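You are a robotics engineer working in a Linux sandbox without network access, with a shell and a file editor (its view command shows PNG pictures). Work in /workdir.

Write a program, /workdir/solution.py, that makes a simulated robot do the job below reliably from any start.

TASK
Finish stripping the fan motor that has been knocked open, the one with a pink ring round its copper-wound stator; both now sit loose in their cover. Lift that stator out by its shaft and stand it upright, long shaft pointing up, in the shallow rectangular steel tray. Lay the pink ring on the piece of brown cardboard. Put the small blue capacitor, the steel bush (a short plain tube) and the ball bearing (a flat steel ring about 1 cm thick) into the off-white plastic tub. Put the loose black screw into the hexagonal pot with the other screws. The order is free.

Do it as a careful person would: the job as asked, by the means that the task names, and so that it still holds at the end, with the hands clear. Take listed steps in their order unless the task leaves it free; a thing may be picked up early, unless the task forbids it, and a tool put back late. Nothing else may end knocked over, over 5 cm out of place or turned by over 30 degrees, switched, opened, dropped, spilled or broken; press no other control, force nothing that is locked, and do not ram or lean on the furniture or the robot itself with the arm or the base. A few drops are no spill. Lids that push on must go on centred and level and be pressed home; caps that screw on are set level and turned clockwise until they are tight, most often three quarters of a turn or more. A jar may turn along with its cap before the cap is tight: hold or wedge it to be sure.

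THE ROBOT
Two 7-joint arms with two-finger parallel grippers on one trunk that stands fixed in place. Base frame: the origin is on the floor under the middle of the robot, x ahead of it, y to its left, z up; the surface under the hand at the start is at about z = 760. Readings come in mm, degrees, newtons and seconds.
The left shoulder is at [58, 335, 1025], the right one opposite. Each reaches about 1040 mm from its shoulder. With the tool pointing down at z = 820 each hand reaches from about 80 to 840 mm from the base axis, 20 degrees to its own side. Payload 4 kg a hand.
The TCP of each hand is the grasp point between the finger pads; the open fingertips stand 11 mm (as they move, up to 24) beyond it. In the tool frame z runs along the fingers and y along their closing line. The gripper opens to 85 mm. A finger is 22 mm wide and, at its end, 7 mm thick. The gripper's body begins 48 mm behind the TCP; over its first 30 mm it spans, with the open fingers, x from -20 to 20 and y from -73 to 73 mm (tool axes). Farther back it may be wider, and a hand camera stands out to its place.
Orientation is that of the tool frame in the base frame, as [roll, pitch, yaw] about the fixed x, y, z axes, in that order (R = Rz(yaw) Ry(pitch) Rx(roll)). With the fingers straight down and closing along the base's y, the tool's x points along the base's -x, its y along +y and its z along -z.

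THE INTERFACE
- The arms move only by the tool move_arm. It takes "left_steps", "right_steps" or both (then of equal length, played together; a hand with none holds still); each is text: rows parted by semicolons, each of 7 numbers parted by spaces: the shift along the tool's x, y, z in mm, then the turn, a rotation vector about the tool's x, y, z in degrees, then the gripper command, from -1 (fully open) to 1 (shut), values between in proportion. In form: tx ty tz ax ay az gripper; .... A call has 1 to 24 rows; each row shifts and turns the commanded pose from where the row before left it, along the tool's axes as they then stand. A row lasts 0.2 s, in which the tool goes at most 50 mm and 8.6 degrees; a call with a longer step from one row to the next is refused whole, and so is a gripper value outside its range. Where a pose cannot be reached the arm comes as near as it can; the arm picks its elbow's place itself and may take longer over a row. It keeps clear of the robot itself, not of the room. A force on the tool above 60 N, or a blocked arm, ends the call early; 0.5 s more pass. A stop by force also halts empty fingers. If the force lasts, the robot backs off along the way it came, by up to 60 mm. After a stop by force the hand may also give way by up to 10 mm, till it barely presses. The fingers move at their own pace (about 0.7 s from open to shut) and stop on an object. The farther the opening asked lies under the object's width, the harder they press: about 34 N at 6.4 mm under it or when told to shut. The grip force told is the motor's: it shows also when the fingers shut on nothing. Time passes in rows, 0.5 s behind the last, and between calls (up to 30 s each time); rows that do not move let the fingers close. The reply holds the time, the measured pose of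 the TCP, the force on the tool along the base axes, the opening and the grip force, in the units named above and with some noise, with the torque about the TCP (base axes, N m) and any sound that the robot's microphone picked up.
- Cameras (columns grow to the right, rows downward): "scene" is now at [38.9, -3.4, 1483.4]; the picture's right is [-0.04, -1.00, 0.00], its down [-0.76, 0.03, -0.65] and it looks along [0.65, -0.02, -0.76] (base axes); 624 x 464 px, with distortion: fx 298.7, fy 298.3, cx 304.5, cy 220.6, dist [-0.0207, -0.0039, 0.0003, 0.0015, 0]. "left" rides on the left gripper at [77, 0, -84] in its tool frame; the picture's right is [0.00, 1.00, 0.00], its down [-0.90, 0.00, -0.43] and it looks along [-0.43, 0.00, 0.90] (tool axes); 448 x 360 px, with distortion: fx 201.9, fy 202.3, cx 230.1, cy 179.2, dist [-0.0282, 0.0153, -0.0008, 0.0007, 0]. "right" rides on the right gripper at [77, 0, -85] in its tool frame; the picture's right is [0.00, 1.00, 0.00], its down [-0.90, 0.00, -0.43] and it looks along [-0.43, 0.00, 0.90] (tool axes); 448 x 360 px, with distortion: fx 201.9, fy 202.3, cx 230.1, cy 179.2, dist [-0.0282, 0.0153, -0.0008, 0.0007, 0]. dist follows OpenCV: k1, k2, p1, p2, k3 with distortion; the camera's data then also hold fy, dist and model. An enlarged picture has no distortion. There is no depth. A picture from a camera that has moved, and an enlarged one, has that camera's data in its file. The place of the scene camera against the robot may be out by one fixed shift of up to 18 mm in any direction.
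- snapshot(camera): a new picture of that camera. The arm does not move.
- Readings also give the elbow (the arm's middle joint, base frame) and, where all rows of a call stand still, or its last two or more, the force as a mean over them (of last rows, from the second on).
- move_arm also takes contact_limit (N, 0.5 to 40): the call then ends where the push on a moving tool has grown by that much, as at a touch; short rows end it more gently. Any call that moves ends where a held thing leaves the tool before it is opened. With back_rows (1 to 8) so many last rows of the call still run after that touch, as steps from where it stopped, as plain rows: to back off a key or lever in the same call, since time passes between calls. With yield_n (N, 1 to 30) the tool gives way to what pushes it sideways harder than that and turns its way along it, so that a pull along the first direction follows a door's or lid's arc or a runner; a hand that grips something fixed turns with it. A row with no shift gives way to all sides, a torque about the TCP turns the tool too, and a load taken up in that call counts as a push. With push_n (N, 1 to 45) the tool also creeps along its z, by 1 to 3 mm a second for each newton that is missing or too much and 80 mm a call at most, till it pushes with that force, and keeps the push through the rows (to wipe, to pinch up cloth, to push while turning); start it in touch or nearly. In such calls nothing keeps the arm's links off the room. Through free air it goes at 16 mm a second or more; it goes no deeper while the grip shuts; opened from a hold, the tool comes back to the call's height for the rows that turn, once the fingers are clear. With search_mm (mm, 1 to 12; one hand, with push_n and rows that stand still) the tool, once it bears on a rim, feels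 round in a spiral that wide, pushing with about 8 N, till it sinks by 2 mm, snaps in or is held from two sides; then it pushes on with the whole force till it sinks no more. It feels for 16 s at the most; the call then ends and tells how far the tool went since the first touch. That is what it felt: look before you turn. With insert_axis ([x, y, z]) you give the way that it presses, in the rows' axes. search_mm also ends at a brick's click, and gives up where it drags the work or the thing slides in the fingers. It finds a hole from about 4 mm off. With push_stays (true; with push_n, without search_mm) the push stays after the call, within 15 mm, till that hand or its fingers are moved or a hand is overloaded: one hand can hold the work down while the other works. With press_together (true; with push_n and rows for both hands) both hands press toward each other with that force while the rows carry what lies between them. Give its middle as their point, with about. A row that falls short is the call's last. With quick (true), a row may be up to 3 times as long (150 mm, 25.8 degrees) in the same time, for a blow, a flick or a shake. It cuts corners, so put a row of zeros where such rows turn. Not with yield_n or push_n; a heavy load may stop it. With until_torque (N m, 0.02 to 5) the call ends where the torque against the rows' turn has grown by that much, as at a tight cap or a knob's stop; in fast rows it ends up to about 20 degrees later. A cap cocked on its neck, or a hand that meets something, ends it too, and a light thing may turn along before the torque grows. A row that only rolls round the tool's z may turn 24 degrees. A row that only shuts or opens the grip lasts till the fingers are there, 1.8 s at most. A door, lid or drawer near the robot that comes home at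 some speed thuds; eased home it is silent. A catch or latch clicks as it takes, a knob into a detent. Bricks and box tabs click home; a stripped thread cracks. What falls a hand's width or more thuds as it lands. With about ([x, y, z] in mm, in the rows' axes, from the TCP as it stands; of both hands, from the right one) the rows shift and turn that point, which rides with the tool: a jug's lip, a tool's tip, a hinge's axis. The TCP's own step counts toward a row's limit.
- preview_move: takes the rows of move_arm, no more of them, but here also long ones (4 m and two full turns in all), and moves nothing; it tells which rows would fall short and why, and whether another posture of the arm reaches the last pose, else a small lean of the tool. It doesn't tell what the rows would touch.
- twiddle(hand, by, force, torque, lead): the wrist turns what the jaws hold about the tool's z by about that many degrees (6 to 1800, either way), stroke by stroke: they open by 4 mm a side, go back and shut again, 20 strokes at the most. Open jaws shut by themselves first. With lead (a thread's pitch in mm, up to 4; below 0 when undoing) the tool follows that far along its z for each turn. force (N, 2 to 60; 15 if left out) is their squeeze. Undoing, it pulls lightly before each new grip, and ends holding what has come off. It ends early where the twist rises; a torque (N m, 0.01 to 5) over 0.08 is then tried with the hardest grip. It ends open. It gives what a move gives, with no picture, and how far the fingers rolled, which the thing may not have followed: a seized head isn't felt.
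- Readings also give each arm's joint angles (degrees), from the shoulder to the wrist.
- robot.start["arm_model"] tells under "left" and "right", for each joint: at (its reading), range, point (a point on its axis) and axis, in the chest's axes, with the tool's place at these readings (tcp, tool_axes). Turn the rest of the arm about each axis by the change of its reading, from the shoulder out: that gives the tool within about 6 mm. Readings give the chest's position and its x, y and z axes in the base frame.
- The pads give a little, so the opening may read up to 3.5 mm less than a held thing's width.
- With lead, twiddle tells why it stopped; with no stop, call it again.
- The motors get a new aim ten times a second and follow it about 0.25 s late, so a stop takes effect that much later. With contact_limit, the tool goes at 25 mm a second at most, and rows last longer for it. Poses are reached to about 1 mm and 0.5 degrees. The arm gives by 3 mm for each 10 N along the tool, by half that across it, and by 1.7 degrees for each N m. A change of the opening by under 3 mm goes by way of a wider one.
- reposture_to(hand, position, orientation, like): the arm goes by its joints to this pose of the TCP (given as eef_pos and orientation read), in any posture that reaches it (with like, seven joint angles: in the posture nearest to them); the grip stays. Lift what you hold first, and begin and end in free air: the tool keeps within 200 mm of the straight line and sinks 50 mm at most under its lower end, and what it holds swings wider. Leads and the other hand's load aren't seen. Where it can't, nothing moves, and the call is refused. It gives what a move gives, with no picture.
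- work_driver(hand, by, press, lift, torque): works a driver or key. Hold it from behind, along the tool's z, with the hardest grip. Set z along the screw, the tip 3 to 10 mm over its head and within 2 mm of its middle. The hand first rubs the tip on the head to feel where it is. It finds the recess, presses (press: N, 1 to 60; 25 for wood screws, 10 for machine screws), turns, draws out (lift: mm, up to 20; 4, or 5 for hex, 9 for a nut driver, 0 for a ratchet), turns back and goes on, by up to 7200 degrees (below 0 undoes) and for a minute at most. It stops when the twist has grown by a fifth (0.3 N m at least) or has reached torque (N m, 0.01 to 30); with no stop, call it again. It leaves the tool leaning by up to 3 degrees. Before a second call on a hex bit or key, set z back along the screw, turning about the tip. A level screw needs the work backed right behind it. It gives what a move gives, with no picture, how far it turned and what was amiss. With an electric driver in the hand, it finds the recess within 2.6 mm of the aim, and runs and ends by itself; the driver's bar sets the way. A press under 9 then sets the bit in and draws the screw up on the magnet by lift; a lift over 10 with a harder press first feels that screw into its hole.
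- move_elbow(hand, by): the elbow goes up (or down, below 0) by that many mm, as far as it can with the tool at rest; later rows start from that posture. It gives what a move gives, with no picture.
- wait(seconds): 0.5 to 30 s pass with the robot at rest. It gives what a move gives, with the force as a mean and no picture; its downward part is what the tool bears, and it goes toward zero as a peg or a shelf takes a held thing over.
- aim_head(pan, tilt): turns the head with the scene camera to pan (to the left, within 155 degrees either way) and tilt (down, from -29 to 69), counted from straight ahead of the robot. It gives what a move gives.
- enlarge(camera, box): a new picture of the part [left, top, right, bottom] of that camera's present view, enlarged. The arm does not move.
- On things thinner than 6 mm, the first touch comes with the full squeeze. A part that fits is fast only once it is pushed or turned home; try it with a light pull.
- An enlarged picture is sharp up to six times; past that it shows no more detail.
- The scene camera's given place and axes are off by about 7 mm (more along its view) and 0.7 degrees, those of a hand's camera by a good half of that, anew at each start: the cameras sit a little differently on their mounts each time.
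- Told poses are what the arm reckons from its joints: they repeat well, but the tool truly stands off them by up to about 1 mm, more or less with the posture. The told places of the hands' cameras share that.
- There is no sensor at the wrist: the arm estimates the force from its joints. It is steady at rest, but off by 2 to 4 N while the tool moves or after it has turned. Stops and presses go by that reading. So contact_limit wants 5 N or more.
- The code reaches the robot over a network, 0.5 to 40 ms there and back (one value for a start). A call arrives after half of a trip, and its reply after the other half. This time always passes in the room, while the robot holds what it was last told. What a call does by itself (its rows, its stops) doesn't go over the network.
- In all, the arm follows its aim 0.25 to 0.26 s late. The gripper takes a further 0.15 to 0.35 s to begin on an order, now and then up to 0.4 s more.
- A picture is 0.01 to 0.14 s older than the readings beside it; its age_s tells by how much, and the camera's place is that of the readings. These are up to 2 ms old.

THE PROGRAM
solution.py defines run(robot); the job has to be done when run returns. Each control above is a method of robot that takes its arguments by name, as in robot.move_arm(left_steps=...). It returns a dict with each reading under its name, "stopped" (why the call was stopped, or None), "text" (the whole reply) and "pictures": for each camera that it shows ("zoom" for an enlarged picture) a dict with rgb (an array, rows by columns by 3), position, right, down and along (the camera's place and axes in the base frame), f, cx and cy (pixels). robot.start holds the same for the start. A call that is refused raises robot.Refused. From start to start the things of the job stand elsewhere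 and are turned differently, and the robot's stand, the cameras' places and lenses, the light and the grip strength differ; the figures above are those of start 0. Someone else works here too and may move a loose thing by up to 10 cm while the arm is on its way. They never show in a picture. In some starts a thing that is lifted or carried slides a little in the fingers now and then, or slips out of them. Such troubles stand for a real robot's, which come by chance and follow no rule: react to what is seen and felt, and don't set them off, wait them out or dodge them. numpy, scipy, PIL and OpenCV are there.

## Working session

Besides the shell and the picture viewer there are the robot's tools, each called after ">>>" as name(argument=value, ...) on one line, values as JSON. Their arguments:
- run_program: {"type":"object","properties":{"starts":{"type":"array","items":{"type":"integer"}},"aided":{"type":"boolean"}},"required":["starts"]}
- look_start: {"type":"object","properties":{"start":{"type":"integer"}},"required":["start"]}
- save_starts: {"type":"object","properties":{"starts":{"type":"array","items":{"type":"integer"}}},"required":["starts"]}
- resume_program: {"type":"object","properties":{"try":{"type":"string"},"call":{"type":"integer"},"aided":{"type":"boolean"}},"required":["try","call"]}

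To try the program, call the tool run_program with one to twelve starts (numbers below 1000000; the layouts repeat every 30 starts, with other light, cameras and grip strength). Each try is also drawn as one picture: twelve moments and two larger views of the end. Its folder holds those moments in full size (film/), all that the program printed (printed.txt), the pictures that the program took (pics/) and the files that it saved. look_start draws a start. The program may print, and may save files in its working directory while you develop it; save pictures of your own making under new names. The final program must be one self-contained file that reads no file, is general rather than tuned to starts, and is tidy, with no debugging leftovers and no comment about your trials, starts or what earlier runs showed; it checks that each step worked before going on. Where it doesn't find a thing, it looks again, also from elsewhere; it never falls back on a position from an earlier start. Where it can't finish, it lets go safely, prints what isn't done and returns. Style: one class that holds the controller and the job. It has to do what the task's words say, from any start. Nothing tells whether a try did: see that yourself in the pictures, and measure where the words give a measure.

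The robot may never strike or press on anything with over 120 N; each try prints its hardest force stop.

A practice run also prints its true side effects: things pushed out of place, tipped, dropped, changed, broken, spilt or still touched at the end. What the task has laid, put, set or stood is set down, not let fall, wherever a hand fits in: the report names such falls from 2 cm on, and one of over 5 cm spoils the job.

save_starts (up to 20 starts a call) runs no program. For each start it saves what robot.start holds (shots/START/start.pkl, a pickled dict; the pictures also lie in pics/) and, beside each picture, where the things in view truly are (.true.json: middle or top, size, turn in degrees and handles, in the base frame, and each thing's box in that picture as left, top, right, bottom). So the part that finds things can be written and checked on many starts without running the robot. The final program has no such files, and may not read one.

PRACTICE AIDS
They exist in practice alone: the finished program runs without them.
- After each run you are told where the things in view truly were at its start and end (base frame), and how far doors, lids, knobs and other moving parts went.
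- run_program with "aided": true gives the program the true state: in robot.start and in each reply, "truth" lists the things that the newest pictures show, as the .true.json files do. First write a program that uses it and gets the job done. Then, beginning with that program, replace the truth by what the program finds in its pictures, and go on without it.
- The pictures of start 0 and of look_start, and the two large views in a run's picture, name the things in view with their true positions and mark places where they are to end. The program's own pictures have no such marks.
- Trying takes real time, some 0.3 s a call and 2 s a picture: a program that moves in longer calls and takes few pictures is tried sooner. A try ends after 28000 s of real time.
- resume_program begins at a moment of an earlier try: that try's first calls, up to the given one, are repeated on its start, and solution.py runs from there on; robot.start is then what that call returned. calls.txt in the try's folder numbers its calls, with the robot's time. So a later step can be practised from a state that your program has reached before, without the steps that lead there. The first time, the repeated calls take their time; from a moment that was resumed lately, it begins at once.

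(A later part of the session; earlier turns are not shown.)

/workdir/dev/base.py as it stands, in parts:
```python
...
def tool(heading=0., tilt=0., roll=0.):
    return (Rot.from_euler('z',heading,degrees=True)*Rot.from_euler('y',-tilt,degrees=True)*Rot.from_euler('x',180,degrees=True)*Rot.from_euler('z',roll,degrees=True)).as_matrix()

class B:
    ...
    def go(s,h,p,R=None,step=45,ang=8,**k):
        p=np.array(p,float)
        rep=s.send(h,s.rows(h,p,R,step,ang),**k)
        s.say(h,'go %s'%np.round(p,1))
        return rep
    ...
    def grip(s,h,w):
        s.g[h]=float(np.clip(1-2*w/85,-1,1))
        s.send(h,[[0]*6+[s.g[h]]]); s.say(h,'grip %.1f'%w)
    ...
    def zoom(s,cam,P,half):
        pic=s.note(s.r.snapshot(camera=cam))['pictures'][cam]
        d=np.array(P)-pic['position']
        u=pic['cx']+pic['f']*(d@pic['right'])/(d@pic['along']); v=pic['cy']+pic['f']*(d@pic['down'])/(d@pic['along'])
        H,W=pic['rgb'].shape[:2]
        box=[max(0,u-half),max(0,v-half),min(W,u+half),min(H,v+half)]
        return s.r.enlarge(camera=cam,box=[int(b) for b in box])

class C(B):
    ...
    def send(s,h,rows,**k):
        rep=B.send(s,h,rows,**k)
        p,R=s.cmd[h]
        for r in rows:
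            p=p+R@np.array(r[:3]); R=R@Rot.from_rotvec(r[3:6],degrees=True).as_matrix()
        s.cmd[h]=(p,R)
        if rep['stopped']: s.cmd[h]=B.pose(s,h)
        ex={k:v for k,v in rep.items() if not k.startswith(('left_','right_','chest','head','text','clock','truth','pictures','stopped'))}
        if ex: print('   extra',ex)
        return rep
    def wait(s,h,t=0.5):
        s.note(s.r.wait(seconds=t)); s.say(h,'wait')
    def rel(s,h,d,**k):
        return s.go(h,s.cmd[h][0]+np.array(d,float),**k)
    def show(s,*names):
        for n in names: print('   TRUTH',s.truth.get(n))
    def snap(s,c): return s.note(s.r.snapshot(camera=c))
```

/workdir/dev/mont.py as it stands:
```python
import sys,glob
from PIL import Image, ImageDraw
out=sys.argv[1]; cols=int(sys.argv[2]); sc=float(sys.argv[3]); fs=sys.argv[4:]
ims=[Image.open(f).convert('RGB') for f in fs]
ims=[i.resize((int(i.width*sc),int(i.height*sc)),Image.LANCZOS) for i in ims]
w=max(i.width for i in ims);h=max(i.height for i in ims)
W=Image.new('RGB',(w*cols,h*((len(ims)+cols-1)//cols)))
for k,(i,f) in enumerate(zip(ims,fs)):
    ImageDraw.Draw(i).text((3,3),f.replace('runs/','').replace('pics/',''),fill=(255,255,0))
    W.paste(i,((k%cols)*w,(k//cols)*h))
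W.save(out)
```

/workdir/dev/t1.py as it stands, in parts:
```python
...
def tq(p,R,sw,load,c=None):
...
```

```bash
cd /workdir && grep -v "extra {\"" $(ls -d runs/* | tail -1)/printed.txt | cut -c1-200 | head -60
```

```text
P left 46.8 [ 788.  315. 1030.] 0.3 0.4 [28.6 -5.  14.3  0.9  3.3] [21.1, 38.5, 37.7, 70.7, -34.7, 44.5, 20.5] [-6.7, -2.5, -9.8] None
P left 49.2 [ 796.  315. 1030.] -0.6 -0.3 [29.1 -5.  14.3  0.9  3.3] [20.5, 39.7, 37.5, 68.7, -34.8, 45.3, 20.0] [-5.4, -2.5, -10.6] None
P left 51.6 [ 804.  315. 1030.] -0.4 -0.3 [29.6 -5.  14.2  0.8  3.3] [19.8, 40.8, 37.4, 66.6, -34.9, 46.3, 19.5] [-6.6, -3.9, -10.8] None
P left 54.0 [ 812.  315. 1030.] 0.5 0.0 [30.1 -5.2 14.1  0.9  3.3] [19.7, 42.3, 38.8, 64.1, -36.4, 47.9, 19.6] [-5.8, -4.6, -10.2] None
P left 56.4 [ 820.  315. 1030.] 0.2 -0.1 [30.6 -5.2 14.1  0.9  3.3] [19.1, 43.3, 38.7, 62.1, -36.4, 48.7, 19.0] [-6.6, -2.3, -10.5] None
P left 58.8 [ 828.  315. 1030.] 0.1 0.0 [31.1 -5.1 14.1  0.8  3.3] [18.3, 44.5, 38.6, 59.7, -36.5, 49.7, 18.4] [-5.8, -3.5, -10.9] None
P left 61.4 [ 836.  315. 1030.] -0.1 0.1 [31.6 -5.1 14.   0.8  3.3] [17.6, 45.7, 38.5, 57.3, -36.5, 50.8, 17.6] [-6.2, -1.9, -10.3] None
P left 64.5 [ 844.  315. 1030.] 1.9 0.8 [32.2 -5.  14.   0.8  3.3] [16.8, 47.0, 38.4, 54.4, -36.5, 52.2, 16.7] [-5.9, -3.8, -11.4] None
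P left 67.1 [ 852.  315. 1030.] 1.0 1.1 [32.7 -4.9 13.9  0.8  3.4] [16.1, 48.2, 38.4, 51.7, -36.5, 53.4, 15.9] [-5.2, -2.9, -12.2] None
P left 69.6 [ 860.  315. 1030.] 1.0 1.0 [33.3 -4.8 13.9  0.7  3.4] [15.2, 49.6, 38.3, 48.8, -36.6, 54.6, 15.0] [-6.7, -3.9, -11.0] None
P left 72.0 [ 868.  315. 1030.] 0.8 0.5 [33.7 -4.6 13.8  0.7  3.4] [14.4, 50.8, 38.2, 46.1, -36.6, 55.8, 14.1] [-5.2, -3.1, -9.9] None
P left 75.2 [ 876.  315. 1030.] -0.4 -0.4 [34.3 -4.4 13.7  0.7  3.4] [13.4, 52.4, 38.2, 42.7, -36.6, 57.4, 13.0] [-5.7, -2.5, -12.5] None
P left 76.2 [ 884.  315. 1030.] -5.0 -5.0 [34.9 -4.2 13.5  0.6  3.4] [12.4, 54.3, 38.2, 39.0, -36.6, 59.0, 11.8] [-6.1, -2.3, -10.9] None
STOP stopped in row 2 (left hand): the arm was blocked; the commanded pose is now the measured one
P left 79.2 [882. 318. 900.] 0.0 -0.3 [36.5 -4.2 12.5  0.2  2.7] [11.4, 64.5, 37.1, 35.6, -35.0, 60.0, 10.1] [-4.3, -1.9, -7.4] None
STOP stopped in row 2 (left hand): the arm was blocked; the commanded pose is now the measured one
P left 82.2 [889. 318. 899.] 0.0 0.1 [37.  -3.7 12.5  0.1  2.7] [10.1, 66.2, 36.5, 30.9, -34.2, 62.3, 8.3] [-4.6, -3.4, -8.1] None
P left 84.6 [897. 318. 899.] -1.1 -1.2 [37.5 -3.1 12.4  0.   2.6] [8.7, 68.4, 36.9, 25.2, -34.0, 65.4, 6.2] [-5.0, -3.4, -6.5] None
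P left 87.0 [905. 318. 899.] -3.7 -3.7 [38.  -2.3 12.2 -0.1  2.6] [7.0, 71.1, 37.0, 18.4, -33.9, 68.5, 4.1] [-5.6, -2.4, -6.0] None
P left 89.4 [913. 318. 899.] -4.4 -4.4 [38.6 -0.8 11.9 -0.2  2.6] [3.7, 75.3, 37.1, 6.7, -34.2, 74.1, 0.4] [-8.2, -2.2, -7.0] None
   extra {'left hand out of reach, approached as far as the arm can': 'row 2 (row 2: joint 4 at its end (1 is at the shoulder); short by 6.0 mm and 0.0 degrees)', "left joints allow a turn about the t
P left 91.9 [921. 318. 899.] -4.4 -4.4 [38.8 -0.3 11.8 -0.3  2.6] [2.8, 76.6, 37.4, 3.1, -34.1, 75.2, -0.9] [-6.2, -1.4, -7.3] None
   extra {'left hand out of reach, approached as far as the arm can': 'row 2 (row 2: joint 4 at its end (1 is at the shoulder); short by 6.0 mm and 0.0 degrees)', "left joints allow a turn about the t
P left 94.5 [929. 318. 899.] -4.5 -4.5 [38.8 -0.1 11.7 -0.3  2.7] [2.3, 77.3, 37.4, 1.4, -34.2, 75.8, -1.4] [-9.4, -3.1, -5.0] None
   extra {'left hand out of reach, approached as far as the arm can': 'row 2 (row 2: joint 4 at its end (1 is at the shoulder); short by 6.0 mm and 0.0 degrees)', "left joints allow a turn about the t
P left 97.0 [937. 318. 899.] -4.4 -4.4 [38.9 -0.1 11.8 -0.3  2.7] [2.3, 77.4, 37.3, 1.3, -34.2, 75.3, -1.4] [-8.4, -3.6, -5.3] None
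   extra {'left hand out of reach, approached as far as the arm can': 'row 2 (row 2: joint 4 at its end (1 is at the shoulder); short by 6.0 mm and 0.0 degrees)', "left joints allow a turn about the t
P left 99.6 [945. 318. 899.] -4.7 -4.7 [38.9 -0.1 11.7 -0.3  2.7] [2.4, 77.3, 38.2, 1.7, -35.1, 74.7, -1.3] [-7.5, -2.6, -5.3] None
P clock: 104.3
left_eef_pos: [821.7, 318.2, 895.9]
left_orientation: [-177.1, -26.9, -1.0]
left_contact_force: [-5.7, -3.6, -4.5]
left_torque: [0.56, -0.31, 0.25]
left_width: 14.9
left_grip_force: 33.3
left_joint angles: [30.0, 75.1, 92.8, 61.7, -90.7, 75.4, 34.0]
left_elbow: [420.0, 135.9, 1126.9]
right_eef_pos: [330.2, -620.0, 1119.7]
right_orientation: [-179.9, 0.0, -0.2]
right_contact_force: [-2.4, 0.1, 3.1]
right_torque: [0.16, -0.76, -0.16]
right_width: 85.3
right_grip_force: 0.1
right_joint angles: [-79.4, 15.7, -44.0, 79.2, 10.7, 89.4, 36.2]
right_elbow: [73.0, -439.0, 1431.0]
chest position: [0.2, 0.2, 1024.7]
chest axes: [[1.0, 0.0, -0.0002], [0.0, 1.0, 0.0], [0.0002, 0.0, 1.0]]
head pan, tilt: [0.0, 50.0]
stops so far: 2
P left 107.6 [903. 318. 899.] -4.5 -4.4 [ 33.6 -11.9   2.7   1.9   3. ] [27.2, 77.1, 90.4, 58.7, -98.9, 66.5, 35.0] [-6.6, -2.0, -10.9] None
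P left 110.0 [911. 318. 899.] -4.5 -4.5 [ 34.1 -11.5   2.6   1.8   3. ] [26.1, 77.2, 90.3, 55.8, -98.3, 66.3, 33.2] [-6.9, -2.0, -11.1] None
P left 112.4 [919. 318. 899.] -4.4 -4.4 [ 34.6 -11.1   2.4   1.7   3.1] [24.9, 77.5, 90.2, 53.1, -97.8, 65.9, 31.4] [-7.5, -1.0, -8.3] None
P left 114.8 [927. 318. 899.] -4.3 -4.3 [ 35.1 -10.7   2.3   1.6   3.1] [23.7, 77.6, 90.0, 50.4, -97.4, 65.8, 29.7] [-4.6, -2.6, -10.7] None
P left 117.2 [935. 318. 899.] -4.5 -4.2 [ 35.7 -10.2   2.2   1.5   3.2] [22.4, 77.8, 89.8, 47.4, -96.9, 65.6, 27.8] [-6.9, -3.4, -9.8] None
P left 119.6 [943. 318. 899.] -4.3 -4.3 [36.3 -9.6  2.1  1.4  3.2] [20.8, 78.0, 89.7, 43.7, -96.2, 65.5, 25.6] [-6.7, -1.5, -8.1] None
P left 122.0 [951. 318. 899.] -4.0 -4.0 [36.9 -8.9  1.9  1.3  3.3] [19.1, 78.2, 89.6, 40.0, -95.6, 65.3, 23.2] [-7.6, -1.9, -6.8] None
P left 124.4 [959. 318. 899.] -4.1 -4.1 [37.4 -8.1  1.8  1.2  3.3] [17.3, 78.4, 89.6, 35.9, -95.0, 65.3, 20.5] [-7.1, -3.8, -6.2] None
P left 126.8 [967. 318. 899.] -4.0 -4.0 [38.  -7.2  1.5  1.   3.4] [15.4, 78.7, 89.7, 31.4, -94.3, 65.1, 17.7] [-8.5, -2.4, -5.3] None
P left 129.2 [975. 318. 899.] -4.1 -4.1 [38.6 -6.1  1.3  0.9  3.5] [13.1, 78.9, 89.7, 26.2, -93.7, 65.0, 14.6] [-8.2, -3.0, -5.0] None
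P left 131.6 [983. 318. 899.] -3.9 -3.9 [39.3 -4.5  0.8  0.6  3.5] [10.0, 79.2, 90.3, 18.9, -92.5, 65.0, 9.7] [-8.0, -2.8, -4.4] None
```

```bash
cd /workdir && sed -i "s/'pictures','stopped'))}/'pictures','stopped','left joints','right joints','stops so'))}/" dev/base.py; tail -5 runs/004_start0/calls.txt; cat dev/base.py dev/kin.py > solution.py; cat >> solution.py <<'E'

def run(robot):
    b=C(robot); T=b.truth; L='left'; b.g[L]=1-100/85
    S=np.array([500.,-70,0]); N=('old fan rotor ring','rewound fan bottom cover')
    for tilt in (50,25):
        R=tool(-50,tilt)
        b.grip(L,30)
        corner=23.5*R[:,2]-11*R[:,0]
        g=S-74.7*R[:,1]+[0,0,796]-corner
        b.go(L,g+[0,0,60],R); b.go(L,g+[0,0,6],step=15); b.snap(L)
        b.go(L,g+[0,0,-10],step=1,contact_limit=6); print('corner z',b.last['left_eef_pos'][2]+corner[2])
        b.rel(L,[0,0,1.5]); b.grip(L,0); b.wait(L); b.snap(L); b.show(*N)
        b.rel(L,[0,0,15],step=3); b.wait(L); b.snap(L); b.show(*N)
        b.rel(L,[0,0,45],step=5); b.wait(L); b.snap(L); b.show(*N)
        b.rel(L,[0,0,45],step=45); b.rel(L,[0,0,-45],step=45); b.wait(L,10); b.zoom('scene',S+[0,0,820],60); b.show(*N)
        b.rel(L,[0,0,-59],step=5); b.grip(L,30); b.rel(L,[0,0,60]); b.snap(L); b.show(*N)
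        S[:2]=T[N[0]]['centre'][:2]
E
```

```text
43 54.1 s snapshot
44 54.1 s enlarge
45 57.2 s move_arm
46 57.2 s snapshot
47 57.3 s enlarge
```

>>> resume_program(try="004_start0", call=45, aided=true)

```text
start 0: the program ran to its end; ended at 123 s after 48 calls; force stops 0; side effects: none; picture: runs/007_start0/film.png
truly, at the start (base frame, mm): burnt fan stator middle [500.0, -70.0, 837.0], turned -90.0 degrees; parts tray top [895.0, 315.0, 764.0], turned -143.0 degrees; old fan rotor ring middle [500.0, -70.0, 792.0], turned -90.0 degrees; cardboard piece middle [894.0, 37.0, 762.0], turned 5.0 degrees; old capacitor middle [698.0, 130.0, 770.0], turned 171.0 degrees; plastic tub middle [520.0, 270.0, 803.0], turned -90.0 degrees; steel bush middle [526.0, 150.0, 770.0], turned -7.0 degrees; ball bearing middle [540.0, 92.0, 765.0], turned -176.0 degrees; thick cover screw middle [519.0, -388.0, 765.0], turned -110.0 degrees; hexagonal pot middle [657.0, -65.0, 780.0], turned -84.0 degrees; rewound fan bottom cover middle [500.0, -70.0, 778.0], turned -90.0 degrees; long screwdriver middle [552.0, -212.0, 773.0], turned 41.0 degrees; long-nose pliers handle middle [543.0, -282.0, 764.0], turned to 24.0 degrees (shut 0.0, open 24.0); claw hammer middle [526.0, -337.0, 784.0], turned -162.0 degrees; long-nose pliers middle [579.0, -288.0, 764.0], turned 68.0 degrees; short screwdriver middle [675.0, -152.0, 770.0], turned 52.0 degrees
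truly, at the end (base frame, mm): burnt fan stator middle [894.0, 317.0, 836.0], turned -50.0 degrees; old fan rotor ring middle [528.0, -49.0, 808.0], turned -87.0 degrees; cardboard piece middle [894.0, 37.0, 762.0], turned 5.0 degrees; old capacitor middle [698.0, 130.0, 770.0], turned 171.0 degrees; plastic tub middle [520.0, 270.0, 803.0], turned -90.0 degrees; steel bush middle [526.0, 150.0, 770.0], turned -7.0 degrees; ball bearing middle [540.0, 92.0, 765.0], turned -176.0 degrees; thick cover screw middle [519.0, -388.0, 765.0], turned -110.0 degrees; hexagonal pot middle [658.0, -65.0, 780.0], turned -85.0 degrees; thin screwdriver middle [679.0, 24.0, 766.0], turned 37.0 degrees; rewound fan bottom cover middle [505.0, -73.0, 778.0], turned -86.0 degrees; short screwdriver middle [675.0, -152.0, 770.0], turned 52.0 degrees; combination pliers handle middle [730.0, -158.0, 767.0], turned to 0.0 degrees (shut 0.0, open 32.0); combination pliers middle [749.0, -164.0, 767.0], turned 36.0 degrees; pin punch middle [690.0, -250.0, 764.0], turned 43.0 degrees; long screwdriver middle [552.0, -212.0, 773.0], turned 41.0 degrees
truly, parts that move: long-nose pliers handle turns from 0 (shut) to 24 (open) degrees: 24 at the start, 24 to 24 on the way, 24 at the end; combination pliers handle turns from 0 (shut) to 32 (open) degrees: 0 at the start, 0 to 0 on the way, 0 at the end
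t': 1, 'foot_top_z': [811.0, 840.0]}
   TRUTH {'name': 'rewound fan bottom cover', 'centre': [505.0, -73.0, 778.0], 'size': [200.0, 200.0, 36.0], 'yaw': -85.0, 'tilt': 0, 'foot_top_z': [760.0, 796.0]}
go [583.7   1.6 882.7] | 105.1 [584.9, 1.6, 882.3] [180.0, -25.0, -50.3] F [-0.2, 0.7, -6.7] T [0.17, -0.41, -0.08] w 10.8 33.5 q [25.6, 37.0, -2.4, 92.2, -17.0, 28.7, 36.4]
wait | 106.1 [584.1, 1.4, 882.3] [180.0, -25.0, -50.2] F [0.0, 0.6, -6.6] T [0.17, -0.51, -0.01] w 10.8 34.0 q [25.7, 36.9, -2.4, 92.3, -17.0, 28.7, 36.4]
   TRUTH {'name': 'old fan rotor ring', 'centre': [528.0, -48.0, 871.0], 'size': [162.0, 162.0, 25.0], 'yaw': -86.0, 'tilt': 1, 'foot_top_z': [856.0, 885.0]}
   TRUTH {'name': 'rewound fan bottom cover', 'centre': [505.0, -73.0, 778.0], 'size': [200.0, 200.0, 36.0], 'yaw': -85.0, 'tilt': 0, 'foot_top_z': [760.0, 796.0]}
go [583.7   1.6 927.7] | 106.9 [583.7, 2.5, 925.2] [179.9, -24.7, -50.2] F [-1.0, 0.9, -6.2] T [0.29, -0.38, -0.05] w 10.8 33.9 q [26.5, 33.4, -1.1, 89.2, -15.5, 35.4, 33.9]
go [583.7   1.6 882.7] | 107.6 [585.4, 0.6, 884.7] [-179.9, -25.3, -50.3] F [1.1, -2.9, -3.3] T [0.54, 0.07, 0.25] w 10.8 33.5 q [25.4, 36.8, -2.8, 92.2, -16.6, 28.6, 36.0]
wait | 118.1 [584.1, 1.6, 882.2] [179.9, -25.0, -50.2] F [-1.1, -1.6, -5.8] T [0.55, -0.39, 0.24] w 10.8 33.9 q [25.4, 37.0, -2.8, 92.3, -16.6, 28.6, 36.0]
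   TRUTH {'name': 'old fan rotor ring', 'centre': [529.0, -48.0, 870.0], 'size': [162.0, 162.0, 25.0], 'yaw': -86.0, 'tilt': 1, 'foot_top_z': [856.0, 885.0]}
   TRUTH {'name': 'rewound fan bottom cover', 'centre': [505.0, -73.0, 778.0], 'size': [200.0, 200.0, 36.0], 'yaw': -85.0, 'tilt': 0, 'foot_top_z': [760.0, 796.0]}
go [583.7   1.6 823.7] | 121.0 [584.5, 2.0, 822.4] [179.9, -25.0, -50.2] F [1.0, -0.1, -5.4] T [0.34, -0.19, 0.01] w 10.8 33.6 q [23.7, 42.8, -5.5, 95.0, -17.5, 20.2, 38.6]
grip 30.0 | 122.1 [584.3, 1.8, 823.2] [179.9, -25.0, -50.2] F [-1.6, 0.0, 0.5] T [0.03, -0.09, 0.07] w 30.0 0.1 q [23.7, 42.7, -5.4, 95.0, -17.5, 20.3, 38.5]
go [583.7   1.6 883.7] | 123.0 [584.1, 1.1, 882.7] [179.9, -25.0, -50.2] F [1.5, -1.2, 0.0] T [0.08, 0.15, 0.08] w 30.0 0.2 q [25.2, 37.0, -3.1, 92.2, -16.0, 28.7, 35.4]
   TRUTH {'name': 'old fan rotor ring', 'centre': [528.0, -49.0, 808.0], 'size': [162.0, 162.0, 25.0], 'yaw': -87.0, 'tilt': 3, 'foot_top_z': [788.0, 827.0]}
   TRUTH {'name': 'rewound fan bottom cover', 'centre': [505.0, -73.0, 778.0], 'size': [200.0, 200.0, 36.0], 'yaw': -86.0, 'tilt': 0, 'foot_top_z': [760.0, 796.0]}
```

```bash
cd /workdir && D=$(ls -d runs/* | tail -1); cut -c1-200 $D/printed.txt | head -60;  python3 dev/mont.py tmp/a.png 4 0.8 $(ls $D/pics/*zoom.png) $(ls $D/pics/*left.png)
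```

```text
grip 30.0 | 58.4 [480.7, -50.0, 1000.9] [-179.8, -24.8, -35.2] F [0.0, 0.0, -0.3] T [-0.06, -0.14, -0.09] w 30.5 0.1 q [68.2, 23.3, 34.2, 94.8, -16.8, 41.5, 6.4]
go [550.2 -13.6 879.5] | 60.7 [550.8, -13.5, 879.9] [-180.0, -50.0, -49.5] F [1.9, 0.8, 1.0] T [-0.08, 0.03, -0.42] w 30.5 0.1 q [-6.5, 47.1, -47.6, 119.0, -20.2, -23.0, 55.4]
go [550.2 -13.6 825.5] | 62.0 [549.5, -14.0, 825.6] [-180.0, -50.0, -50.1] F [1.2, 0.6, -1.2] T [-0.15, -0.08, -0.34] w 30.5 0.1 q [-5.7, 56.0, -46.4, 119.7, -14.1, -30.3, 55.5]
STOP stopped in row 12 (left hand): the force on the tool changed by as much as was asked; the commanded pose now lies on the row's line, as far along as the tool got
go [550.2 -13.6 809.5] | 64.9 [550.3, -14.2, 819.1] [-179.9, -50.0, -50.1] F [0.7, 0.5, 0.8] T [-0.18, 0.12, 0.01] w 30.5 0.1 q [-5.4, 57.0, -46.0, 119.6, -13.5, -31.2, 55.4]
corner z 795.5680022980575
go [550.3 -14.2 820.6] | 65.6 [550.4, -14.0, 819.8] [-180.0, -49.9, -50.0] F [0.6, -0.1, -0.6] T [-0.22, 0.05, 0.04] w 30.5 0.0 q [-5.5, 56.8, -46.0, 119.6, -13.5, -31.0, 55.4]
grip 0.0 | 66.9 [550.0, -13.8, 820.0] [-179.9, -49.9, -50.4] F [-0.6, 1.1, -1.0] T [-0.26, -0.1, -0.07] w 10.5 34.2 q [-5.6, 56.8, -46.0, 119.6, -13.3, -30.7, 55.5]
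wait | 67.9 [550.0, -13.8, 820.0] [-179.9, -49.9, -50.4] F [-0.9, 1.4, -0.8] T [-0.26, -0.06, -0.08] w 10.5 34.1 q [-5.6, 56.8, -46.0, 119.6, -13.4, -30.7, 55.5]
   TRUTH {'name': 'old fan rotor ring', 'centre': [501.0, -72.0, 792.0], 'size': [162.0, 162.0, 25.0], 'yaw': -88.0, 'tilt': 0, 'foot_top_z': [780.0, 805.0]}
   TRUTH {'name': 'rewound fan bottom cover', 'centre': [501.0, -72.0, 778.0], 'size': [200.0, 200.0, 36.0], 'yaw': -88.0, 'tilt': 0, 'foot_top_z': [760.0, 796.0]}
go [550.3 -14.2 835.6] | 69.4 [550.2, -14.3, 833.7] [-179.4, -49.7, -50.6] F [-1.3, 1.5, -4.5] T [0.16, -0.14, -0.11] w 10.5 33.8 q [-5.2, 54.1, -45.9, 119.6, -14.9, -29.1, 55.1]
wait | 70.4 [550.2, -14.3, 833.7] [-179.4, -49.8, -50.6] F [-0.5, 1.0, -5.0] T [0.12, -0.11, -0.13] w 10.5 33.8 q [-5.2, 54.2, -45.9, 119.6, -14.9, -29.1, 55.1]
   TRUTH {'name': 'old fan rotor ring', 'centre': [503.0, -72.0, 799.0], 'size': [162.0, 162.0, 25.0], 'yaw': -87.0, 'tilt': 5, 'foot_top_z': [776.0, 821.0]}
   TRUTH {'name': 'rewound fan bottom cover', 'centre': [501.0, -72.0, 778.0], 'size': [200.0, 200.0, 36.0], 'yaw': -88.0, 'tilt': 0, 'foot_top_z': [760.0, 796.0]}
go [550.3 -14.2 880.6] | 72.8 [550.2, -13.3, 879.9] [179.6, -50.0, -49.4] F [-1.8, 0.0, -3.6] T [0.29, -0.41, 0.07] w 11.9 34.1 q [-6.3, 46.8, -46.8, 119.0, -18.1, -22.6, 53.1]
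wait | 73.8 [550.1, -13.3, 880.0] [179.6, -50.1, -49.3] F [-0.6, 0.5, -4.1] T [0.16, -0.45, 0.02] w 11.9 33.9 q [-6.3, 46.8, -46.9, 119.1, -18.0, -22.7, 53.1]
   TRUTH {'name': 'old fan rotor ring', 'centre': [517.0, -69.0, 815.0], 'size': [162.0, 162.0, 25.0], 'yaw': -80.0, 'tilt': 28, 'foot_top_z': [751.0, 879.0]}
   TRUTH {'name': 'rewound fan bottom cover', 'centre': [503.0, -74.0, 778.0], 'size': [200.0, 200.0, 36.0], 'yaw': -87.0, 'tilt': 0, 'foot_top_z': [760.0, 796.0]}
STOP stopped in row 1 (left hand): the held thing left the tool; the commanded pose is now the measured one
go [550.3 -14.2 925.6] | 74.8 [549.9, -14.7, 926.7] [179.9, -49.9, -49.7] F [-0.6, 1.1, 0.3] T [-0.19, 0.2, 0.07] w 0.0 24.6 q [-6.1, 38.7, -46.1, 117.0, -21.5, -14.3, 51.8]
go [549.9 -14.7 881.7] | 75.5 [549.0, -15.8, 881.9] [179.9, -50.0, -49.8] F [-0.6, -0.5, 0.1] T [-0.06, 0.16, 0.31] w 0.0 24.3 q [-5.4, 46.0, -46.0, 118.9, -17.4, -22.1, 51.9]
wait | 86.0 [549.0, -15.0, 881.5] [179.8, -49.8, -49.7] F [-0.5, 0.7, 0.0] T [-0.11, 0.02, 0.16] w 0.0 23.5 q [-5.4, 45.9, -45.9, 118.9, -17.6, -21.9, 51.9]
   TRUTH {'name': 'old fan rotor ring', 'centre': [518.0, -61.0, 806.0], 'size': [162.0, 162.0, 25.0], 'yaw': -83.0, 'tilt': 19, 'foot_top_z': [757.0, 855.0]}
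   TRUTH {'name': 'rewound fan bottom cover', 'centre': [505.0, -73.0, 778.0], 'size': [200.0, 200.0, 36.0], 'yaw': -86.0, 'tilt': 0, 'foot_top_z': [760.0, 796.0]}
go [549.9 -14.7 822.7] | 89.0 [549.0, -15.8, 821.8] [179.8, -49.8, -49.7] F [-1.8, -1.4, -0.3] T [-0.09, 0.07, 0.23] w 0.0 24.4 q [-4.6, 55.9, -45.1, 119.7, -13.0, -30.6, 53.6]
grip 30.0 | 90.1 [548.7, -14.5, 821.8] [179.8, -49.8, -49.7] F [0.3, -1.9, -1.3] T [0.01, 0.08, 0.09] w 29.7 0.1 q [-4.7, 55.9, -45.1, 119.8, -12.9, -30.6, 53.5]
go [549.9 -14.7 882.7] | 91.0 [549.6, -14.9, 882.0] [179.8, -49.8, -49.7] F [-0.3, 0.7, 0.8] T [-0.07, 0.19, -0.07] w 30.0 0.1 q [-5.3, 45.7, -45.7, 118.8, -17.4, -21.7, 51.6]
   TRUTH {'name': 'old fan rotor ring', 'centre': [527.0, -46.0, 808.0], 'size': [162.0, 162.0, 25.0], 'yaw': -88.0, 'tilt': 3, 'foot_top_z': [788.0, 827.0]}
   TRUTH {'name': 'rewound fan bottom cover', 'centre': [505.0, -72.0, 778.0], 'size': [200.0, 200.0, 36.0], 'yaw': -86.0, 'tilt': 0, 'foot_top_z': [760.0, 796.0]}
grip 30.0 | 91.7 [549.2, -15.4, 881.5] [179.8, -49.8, -49.7] F [0.8, -0.1, -0.4] T [-0.08, 0.24, -0.05] w 30.0 0.1 q [-5.3, 45.9, -45.7, 118.8, -17.3, -21.8, 51.6]
go [584.2   2.  881.9] | 93.3 [584.5, 1.7, 881.1] [180.0, -25.0, -50.2] F [-1.3, -0.8, -0.2] T [0.03, 0.1, 0.13] w 30.0 0.1 q [26.1, 37.0, -1.6, 92.3, -18.1, 28.6, 37.2]
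go [584.2   2.  827.9] | 94.6 [583.4, 1.5, 826.2] [-180.0, -24.9, -50.2] F [0.2, 0.5, -0.2] T [-0.1, 0.14, 0.02] w 30.0 0.2 q [24.4, 42.2, -4.4, 95.0, -18.9, 20.8, 39.5]
STOP stopped in row 10 (left hand): the force on the tool changed by as much as was asked; the commanded pose now lies on the row's line, as far along as the tool got
go [584.2   2.  811.9] | 97.2 [583.7, 1.6, 821.2] [180.0, -25.0, -50.2] F [-1.2, 0.3, -0.7] T [-0.12, -0.19, 0.12] w 30.0 0.3 q [24.3, 42.8, -4.7, 95.1, -18.9, 20.1, 39.6]
corner z 795.2529661254911
go [583.7   1.6 822.7] | 97.9 [583.6, 1.6, 822.3] [180.0, -25.0, -50.2] F [-0.6, -1.4, -0.2] T [0.24, -0.07, 0.14] w 30.0 0.2 q [24.3, 42.7, -4.6, 95.1, -18.8, 20.2, 39.6]
grip 0.0 | 99.3 [583.8, 2.4, 820.3] [-179.4, -24.9, -50.5] F [0.0, 0.7, 0.7] T [0.36, -0.26, 0.04] w 10.8 33.8 q [24.9, 42.7, -4.2, 95.5, -18.6, 19.5, 39.4]
wait | 100.3 [583.9, 2.1, 820.5] [-179.3, -24.9, -50.6] F [-0.7, 0.2, -0.4] T [0.45, -0.35, 0.07] w 10.8 33.8 q [25.0, 42.7, -4.0, 95.4, -18.5, 19.7, 39.3]
   TRUTH {'name': 'old fan rotor ring', 'centre': [528.0, -47.0, 808.0], 'size': [162.0, 162.0, 25.0], 'yaw': -86.0, 'tilt': 2, 'foot_top_z': [792.0, 824.0]}
   TRUTH {'name': 'rewound fan bottom cover', 'centre': [505.0, -73.0, 778.0], 'size': [200.0, 200.0, 36.0], 'yaw': -85.0, 'tilt': 0, 'foot_top_z': [760.0, 796.0]}
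go [583.7   1.6 837.7] | 101.8 [584.5, 1.4, 837.7] [-180.0, -25.0, -50.3] F [-0.8, -0.1, -4.6] T [0.35, -0.37, 0.1] w 10.8 33.7 q [24.7, 41.2, -4.0, 94.4, -18.4, 22.4, 38.8]
wait | 102.8 [584.6, 1.7, 837.3] [179.9, -25.0, -50.2] F [0.1, 0.0, -5.1] T [0.36, -0.22, 0.11] w 10.8 33.8 q [24.6, 41.2, -4.1, 94.4, -18.4, 22.4, 38.9]
   TRUTH {'name': 'old fan rotor ring', 'centre': [529.0, -48.0, 826.0], 'size': [162.0, 162.0, 25.0], 'yaw': -86.0, 'tilt': 1, 'foot_top_z': [811.0, 840.0]}
   TRUTH {'name': 'rewound fan bottom cover', 'centre': [505.0, -73.0, 778.0], 'size': [200.0, 200.0, 36.0], 'yaw': -85.0, 'tilt': 0, 'foot_top_z': [760.0, 796.0]}
go [583.7   1.6 882.7] | 105.1 [584.9, 1.6, 882.3] [180.0, -25.0, -50.3] F [-0.2, 0.7, -6.7] T [0.17, -0.41, -0.08] w 10.8 33.5 q [25.6, 37.0, -2.4, 92.2, -17.0, 28.7, 36.4]
wait | 106.1 [584.1, 1.4, 882.3] [180.0, -25.0, -50.2] F [0.0, 0.6, -6.6] T [0.17, -0.51, -0.01] w 10.8 34.0 q [25.7, 36.9, -2.4, 92.3, -17.0, 28.7, 36.4]
   TRUTH {'name': 'old fan rotor ring', 'centre': [528.0, -48.0, 871.0], 'size': [162.0, 162.0, 25.0], 'yaw': -86.0, 'tilt': 1, 'foot_top_z': [856.0, 885.0]}
   TRUTH {'name': 'rewound fan bottom cover', 'centre': [505.0, -73.0, 778.0], 'size': [200.0, 200.0, 36.0], 'yaw': -85.0, 'tilt': 0, 'foot_top_z': [760.0, 796.0]}
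go [583.7   1.6 927.7] | 106.9 [583.7, 2.5, 925.2] [179.9, -24.7, -50.2] F [-1.0, 0.9, -6.2] T [0.29, -0.38, -0.05] w 10.8 33.9 q [26.5, 33.4, -1.1, 89.2, -15.5, 35.4, 33.9]
go [583.7   1.6 882.7] | 107.6 [585.4, 0.6, 884.7] [-179.9, -25.3, -50.3] F [1.1, -2.9, -3.3] T [0.54, 0.07, 0.25] w 10.8 33.5 q [25.4, 36.8, -2.8, 92.2, -16.6, 28.6, 36.0]
wait | 118.1 [584.1, 1.6, 882.2] [179.9, -25.0, -50.2] F [-1.1, -1.6, -5.8] T [0.55, -0.39, 0.24] w 10.8 33.9 q [25.4, 37.0, -2.8, 92.3, -16.6, 28.6, 36.0]
   TRUTH {'name': 'old fan rotor ring', 'centre': [529.0, -48.0, 870.0], 'size': [162.0, 162.0, 25.0], 'yaw': -86.0, 'tilt': 1, 'foot_top_z': [856.0, 885.0]}
   TRUTH {'name': 'rewound fan bottom cover', 'centre': [505.0, -73.0, 778.0], 'size': [200.0, 200.0, 36.0], 'yaw': -85.0, 'tilt': 0, 'foot_top_z': [760.0, 796.0]}
go [583.7   1.6 823.7] | 121.0 [584.5, 2.0, 822.4] [179.9, -25.0, -50.2] F [1.0, -0.1, -5.4] T [0.34, -0.19, 0.01] w 10.8 33.6 q [23.7, 42.8, -5.5, 95.0, -17.5, 20.2, 38.6]
grip 30.0 | 122.1 [584.3, 1.8, 823.2] [179.9, -25.0, -50.2] F [-1.6, 0.0, 0.5] T [0.03, -0.09, 0.07] w 30.0 0.1 q [23.7, 42.7, -5.4, 95.0, -17.5, 20.3, 38.5]
go [583.7   1.6 883.7] | 123.0 [584.1, 1.1, 882.7] [179.9, -25.0, -50.2] F [1.5, -1.2, 0.0] T [0.08, 0.15, 0.08] w 30.0 0.2 q [25.2, 37.0, -3.1, 92.2, -16.0, 28.7, 35.4]
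   TRUTH {'name': 'old fan rotor ring', 'centre': [528.0, -49.0, 808.0], 'size': [162.0, 162.0, 25.0], 'yaw': -87.0, 'tilt': 3, 'foot_top_z': [788.0, 827.0]}
   TRUTH {'name': 'rewound fan bottom cover', 'centre': [505.0, -73.0, 778.0], 'size': [200.0, 200.0, 36.0], 'yaw': -86.0, 'tilt': 0, 'foot_top_z': [760.0, 796.0]}
```

```bash
cd /workdir && sed -i '/^for D in/,$d' dev/t1.py && cat >> dev/t1.py <<'E'
for D in (850,900,935,970):
    for tilt in (35,45,55,65):
      for emin in (1000,1080):
        best=[]
        for hd in range(-60,61,5):
          for side in (1,-1):
            for sw in range(0,130,5):
                R=tool(hd,tilt); c=np.array([58+D,333,778.]); p=c+side*75*R[:,1]+[0,0,-11]-(23.5*R[:,2]-11*R[:,0])
                r=tq(p,R,sw,.6,c)
                if r and r[1]>emin: best.append((float(round(r[0],1)),hd,side,sw,int(r[1]),int(r[2])))
        print(D,tilt,emin,min(best) if best else None, end=' | ')
      print()
E
python3 dev/t1.py | tail -16
cat dev/base.py dev/kin.py > solution.py; cat >> solution.py <<'E'

def run(robot):
    b=C(robot); T=b.truth; L='left'; b.g[L]=1-100/85
    S=np.array([500.,-70,0]); N=('old fan rotor ring',)
    b.go(L,[450,100,1000],tool(0,0)); b.go('right',[450,-330,1100],tool(0,20));  b.go('right',[450,-150,1050],tool(80,90)); b.snap('right');robot.enlarge(camera='right',box=[0,0,448,360])
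    b.grip(L,35); b.go(L,[450,100,1000],tool(-90,0));robot.enlarge(camera='right',box=[100,0,324,180])
    b.go(L,[450,100,1000],tool(0,0));robot.enlarge(camera='right',box=[100,0,324,180])
    b.go('right',[450,-330,1100],tool(0,20))
    for tilt in (0,):
        R=tool(-50,tilt)
        b.grip(L,30)
        corner=23.5*R[:,2]
        g=S-74.7*R[:,1]+[0,0,796]-corner
        b.go(L,g+[0,0,60],R); b.go(L,g+[0,0,6],step=15); b.snap(L)
        b.go(L,g+[0,0,-10],step=1,contact_limit=6); print('corner z',b.last['left_eef_pos'][2]+corner[2])
        b.rel(L,[0,0,1.]); b.grip(L,0); b.wait(L); b.snap(L); b.show(*N)
        b.rel(L,[0,0,12],step=3); b.wait(L); b.snap(L); b.show(*N)
        b.rel(L,[0,0,12],step=3); b.wait(L); b.snap(L); b.show(*N)
        b.rel(L,[0,0,21],step=5); b.wait(L); b.snap(L); b.show(*N)
        b.rel(L,[0,0,45],step=45); b.rel(L,[0,0,-45],step=45); b.wait(L,10); b.zoom('scene',S+[0,0,820],60); b.show(*N)
E
```

```text
850 35 1000 (31.4, -35, 1, 75, 1078, 1046) | 850 35 1080 (31.5, -35, 1, 70, 1092, 1046) | 
850 45 1000 (29.4, -30, 1, 85, 1033, 1010) | 850 45 1080 (29.7, -35, 1, 70, 1081, 1010) | 
850 55 1000 (27.8, -30, 1, 85, 1008, 967) | 850 55 1080 (28.4, -30, 1, 65, 1080, 967) | 
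850 65 1000 (27.0, -30, 1, 75, 1016, 917) | 850 65 1080 (28.1, -30, 1, 55, 1086, 917) | 
900 35 1000 (34.5, -30, 1, 85, 1046, 1046) | 900 35 1080 (34.6, -30, 1, 65, 1080, 1046) | 
900 45 1000 (32.4, -30, 1, 85, 1029, 1010) | 900 45 1080 (32.7, -30, 1, 65, 1080, 1010) | 
900 55 1000 (30.7, -30, 1, 85, 1006, 967) | 900 55 1080 (31.4, -30, 1, 60, 1080, 967) | 
900 65 1000 (29.7, -25, 1, 75, 1011, 917) | 900 65 1080 (30.9, -30, 1, 50, 1083, 917) | 
935 35 1000 None | 935 35 1080 None | 
935 45 1000 (34.7, -30, 1, 80, 1035, 1010) | 935 45 1080 (35.0, -25, 1, 55, 1082, 1010) | 
935 55 1000 (32.9, -30, 1, 85, 1003, 967) | 935 55 1080 (33.6, -20, 1, 55, 1081, 967) | 
935 65 1000 (31.8, -25, 1, 75, 1005, 917) | 935 65 1080 (32.9, -25, 1, 45, 1082, 917) | 
970 35 1000 None | 970 35 1080 None | 
970 45 1000 None | 970 45 1080 None | 
970 55 1000 (35.1, -25, 1, 85, 1000, 967) | 970 55 1080 (35.9, -25, 1, 35, 1081, 967) | 
970 65 1000 (34.0, -25, 1, 70, 1008, 917) | 970 65 1080 (35.2, -25, 1, 30, 1080, 917) | 
```

>>> resume_program(try="004_start0", call=45, aided=true)

```text
start 0: the program ran to its end; ended at 106 s after 34 calls; force stops 0; side effects: fan rotor is still touched; picture: runs/008_start0/film.png
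truly, at the start (base frame, mm): burnt fan stator middle [500.0, -70.0, 837.0], turned -90.0 degrees; parts tray top [895.0, 315.0, 764.0], turned -143.0 degrees; old fan rotor ring middle [500.0, -70.0, 792.0], turned -90.0 degrees; cardboard piece middle [894.0, 37.0, 762.0], turned 5.0 degrees; old capacitor middle [698.0, 130.0, 770.0], turned 171.0 degrees; plastic tub middle [520.0, 270.0, 803.0], turned -90.0 degrees; steel bush middle [526.0, 150.0, 770.0], turned -7.0 degrees; ball bearing middle [540.0, 92.0, 765.0], turned -176.0 degrees; thick cover screw middle [519.0, -388.0, 765.0], turned -110.0 degrees; hexagonal pot middle [657.0, -65.0, 780.0], turned -84.0 degrees; rewound fan bottom cover middle [500.0, -70.0, 778.0], turned -90.0 degrees; long screwdriver middle [552.0, -212.0, 773.0], turned 41.0 degrees; long-nose pliers handle middle [543.0, -282.0, 764.0], turned to 24.0 degrees (shut 0.0, open 24.0); claw hammer middle [526.0, -337.0, 784.0], turned -162.0 degrees; long-nose pliers middle [579.0, -288.0, 764.0], turned 68.0 degrees; short screwdriver middle [675.0, -152.0, 770.0], turned 52.0 degrees
truly, at the end (base frame, mm): old fan rotor ring middle [512.0, -73.0, 808.0], turned -83.0 degrees; cardboard piece middle [894.0, 37.0, 762.0], turned 5.0 degrees; old capacitor middle [698.0, 130.0, 770.0], turned 171.0 degrees; plastic tub middle [520.0, 270.0, 803.0], turned -90.0 degrees; steel bush middle [526.0, 150.0, 770.0], turned -7.0 degrees; ball bearing middle [540.0, 92.0, 765.0], turned -176.0 degrees; thick cover screw middle [519.0, -388.0, 765.0], turned -110.0 degrees; hexagonal pot middle [657.0, -65.0, 780.0], turned -84.0 degrees; rewound fan bottom cover middle [491.0, -80.0, 778.0], turned -97.0 degrees; thin screwdriver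 middle [679.0, 24.0, 766.0], turned 37.0 degrees; short screwdriver middle [675.0, -152.0, 770.0], turned 52.0 degrees; combination pliers handle middle [730.0, -158.0, 767.0], turned to 0.0 degrees (shut 0.0, open 32.0); combination pliers middle [749.0, -164.0, 767.0], turned 36.0 degrees; long screwdriver middle [552.0, -212.0, 773.0], turned 41.0 degrees; long-nose pliers handle middle [543.0, -282.0, 764.0], turned to 24.0 degrees (shut 0.0, open 24.0); pin punch middle [690.0, -250.0, 764.0], turned 43.0 degrees
truly, parts that move: long-nose pliers handle turns from 0 (shut) to 24 (open) degrees: 24 at the start, 24 to 24 on the way, 24 at the end; combination pliers handle turns from 0 (shut) to 32 (open) degrees: 0 at the start, 0 to 0 on the way, 0 at the end; winder crank turns from 0 (shut) to 360 (open) degrees: 0 at the start, 0 to 0 on the way, 0 at the end
08] w 11.1 33.8 q [46.8, 53.8, 25.1, 67.1, -22.6, 63.7, 29.1]
wait | 86.7 [557.0, -21.8, 820.2] [179.9, -0.1, -50.1] F [-1.5, 2.5, -1.0] T [0.09, -0.08, -0.09] w 11.1 34.1 q [46.8, 53.8, 25.1, 67.1, -22.6, 63.7, 29.1]
   TRUTH {'name': 'old fan rotor ring', 'centre': [501.0, -71.0, 792.0], 'size': [162.0, 162.0, 25.0], 'yaw': -89.0, 'tilt': 0, 'foot_top_z': [780.0, 805.0]}
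go [557.3 -22.1 831.7] | 88.2 [557.7, -21.9, 831.6] [-179.9, 0.3, -50.0] F [-0.5, -0.6, -7.6] T [0.65, -0.26, -0.15] w 11.6 33.4 q [47.0, 53.2, 25.4, 66.0, -21.9, 65.6, 28.4]
wait | 89.2 [557.2, -22.2, 831.1] [179.7, 0.0, -50.0] F [-2.1, 0.1, -9.5] T [0.41, -0.45, -0.05] w 11.6 34.2 q [46.7, 53.0, 25.1, 66.4, -22.2, 65.1, 28.7]
   TRUTH {'name': 'old fan rotor ring', 'centre': [502.0, -71.0, 798.0], 'size': [162.0, 162.0, 25.0], 'yaw': -88.0, 'tilt': 4, 'foot_top_z': [776.0, 819.0]}
go [557.3 -22.1 843.7] | 90.5 [557.5, -22.1, 843.4] [179.6, 0.0, -50.0] F [-0.6, -0.6, -8.2] T [0.26, -0.21, -0.03] w 11.9 34.1 q [46.6, 52.2, 25.1, 65.6, -21.8, 66.7, 28.5]
wait | 91.5 [557.5, -22.0, 843.3] [179.6, 0.0, -50.0] F [-0.1, 0.0, -7.9] T [0.18, -0.19, -0.03] w 11.9 33.4 q [46.5, 52.2, 25.1, 65.6, -21.9, 66.7, 28.5]
   TRUTH {'name': 'old fan rotor ring', 'centre': [504.0, -71.0, 803.0], 'size': [162.0, 162.0, 25.0], 'yaw': -88.0, 'tilt': 9, 'foot_top_z': [773.0, 833.0]}
go [557.3 -22.1 864.7] | 93.0 [557.6, -21.3, 864.4] [179.5, -0.1, -50.0] F [-1.0, 0.6, -6.2] T [0.12, -0.39, -0.08] w 12.7 34.1 q [46.4, 50.8, 25.2, 64.3, -21.2, 69.2, 28.0]
wait | 94.0 [557.5, -22.0, 865.2] [179.9, 0.0, -50.2] F [-0.6, 1.3, -5.5] T [0.19, -0.27, -0.11] w 12.7 33.9 q [46.7, 50.8, 25.3, 64.1, -20.9, 69.3, 27.9]
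   TRUTH {'name': 'old fan rotor ring', 'centre': [508.0, -68.0, 812.0], 'size': [162.0, 162.0, 25.0], 'yaw': -86.0, 'tilt': 19, 'foot_top_z': [764.0, 861.0]}
go [557.3 -22.1 909.7] | 94.7 [557.1, -21.8, 908.0] [-179.9, 0.2, -50.0] F [-1.1, 1.2, -10.3] T [0.24, -0.37, 0.0] w 11.9 33.6 q [46.5, 48.4, 25.6, 60.6, -19.4, 75.0, 26.3]
go [557.3 -22.1 864.7] | 95.4 [556.7, -22.1, 865.3] [179.5, -0.1, -50.0] F [-1.3, 1.2, -1.5] T [0.13, -0.05, 0.06] w 10.0 34.5 q [47.1, 50.9, 26.5, 64.4, -22.2, 69.5, 28.6]
wait | 105.9 [556.8, -22.0, 864.9] [179.4, -0.1, -49.9] F [-0.9, -0.6, -2.1] T [0.17, 0.01, 0.04] w 10.0 33.9 q [46.9, 50.9, 26.4, 64.4, -22.3, 69.5, 28.6]
   TRUTH {'name': 'old fan rotor ring', 'centre': [512.0, -73.0, 808.0], 'size': [162.0, 162.0, 25.0], 'yaw': -83.0, 'tilt': 21, 'foot_top_z': [762.0, 854.0]}
```

```bash
cd /workdir && D=$(ls -d runs/* | tail -1); cut -c1-160 $D/printed.txt | head -12;  python3 dev/mont.py tmp/a.png 2 2 $(ls $D/pics/*zoom.png | head -3)
```

```text
go [ 450.  100. 1000.] | 59.0 [449.9, 100.0, 1000.1] [179.7, 0.2, 0.0] F [1.4, 1.6, -1.9] T [-0.03, 0.14, -0.17] w 50.5 0.1 q [60.3, 25.7, 45.4, 88.9, -19.1, 73
go [ 450. -330. 1100.] | 61.6 [451.1, -330.9, 1100.4] [179.9, -20.0, 0.0] F [-2.9, -1.0, 3.0] T [0.22, -0.66, 0.0] w 85.3 0.1 q [-69.9, -4.9, -62.8, 101.8, -7.4
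go [ 450. -150. 1050.] | 65.1 [450.8, -150.6, 1049.9] [39.8, -89.7, -139.7] F [-0.5, -2.7, 0.8] T [-0.14, -0.24, 0.2] w 85.3 0.0 q [-45.2, 46.1, -35.0, 122.5, -
grip 35.0 | 66.2 [450.1, 100.2, 1000.1] [179.9, 0.3, -0.1] F [1.1, 0.8, -2.8] T [-0.13, 0.09, -0.22] w 35.6 0.1 q [60.3, 25.8, 45.4, 88.8, -19.0, 73.6, -12.2]
go [ 450.  100. 1000.] | 69.2 [450.0, 99.9, 1000.4] [180.0, 0.0, -90.1] F [1.9, 2.5, -1.3] T [-0.4, 0.03, -0.13] w 35.6 0.1 q [46.6, 22.5, 23.5, 88.4, -9.3, 71.
go [ 450.  100. 1000.] | 72.1 [449.4, 100.4, 999.7] [179.8, 0.0, 0.1] F [1.3, -0.6, -1.6] T [-0.06, -0.04, -0.05] w 35.6 0.1 q [60.2, 25.4, 44.9, 89.3, -18.7, 7
go [ 450. -330. 1100.] | 76.1 [450.3, -329.1, 1100.0] [179.7, -20.1, 0.0] F [-1.5, -0.4, 2.8] T [0.26, -0.4, -0.01] w 85.3 0.1 q [-92.2, -15.7, -71.2, 101.9, -2
grip 30.0 | 77.2 [449.5, 100.3, 999.8] [179.8, 0.0, -0.1] F [0.0, 2.2, -3.0] T [-0.31, -0.22, 0.07] w 30.5 0.1 q [60.1, 25.4, 44.8, 89.2, -18.6, 73.0, -12.5]
go [557.2 -22.  879.5] | 79.1 [557.5, -22.2, 879.1] [179.9, -0.1, -49.9] F [2.4, 0.5, -2.1] T [-0.13, 0.22, 0.0] w 30.5 0.2 q [47.3, 50.1, 27.0, 63.3, -21.8, 71
go [557.2 -22.  825.5] | 80.4 [556.9, -21.9, 825.8] [179.9, -0.1, -49.9] F [1.7, 0.9, 0.2] T [-0.17, 0.08, -0.05] w 30.5 0.1 q [47.0, 53.4, 25.4, 66.9, -22.6, 6
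STOP stopped in row 14 (left hand): the force on the tool changed by as much as was asked; the commanded pose now lies on the row's line, as far along as the to
go [557.2 -22.  809.5] | 83.7 [557.3, -22.1, 818.7] [179.9, 0.0, -49.9] F [-1.1, 0.1, -0.5] T [0.26, 0.03, -0.06] w 30.5 0.0 q [46.9, 53.9, 25.1, 67.1, -22.6, 6
```

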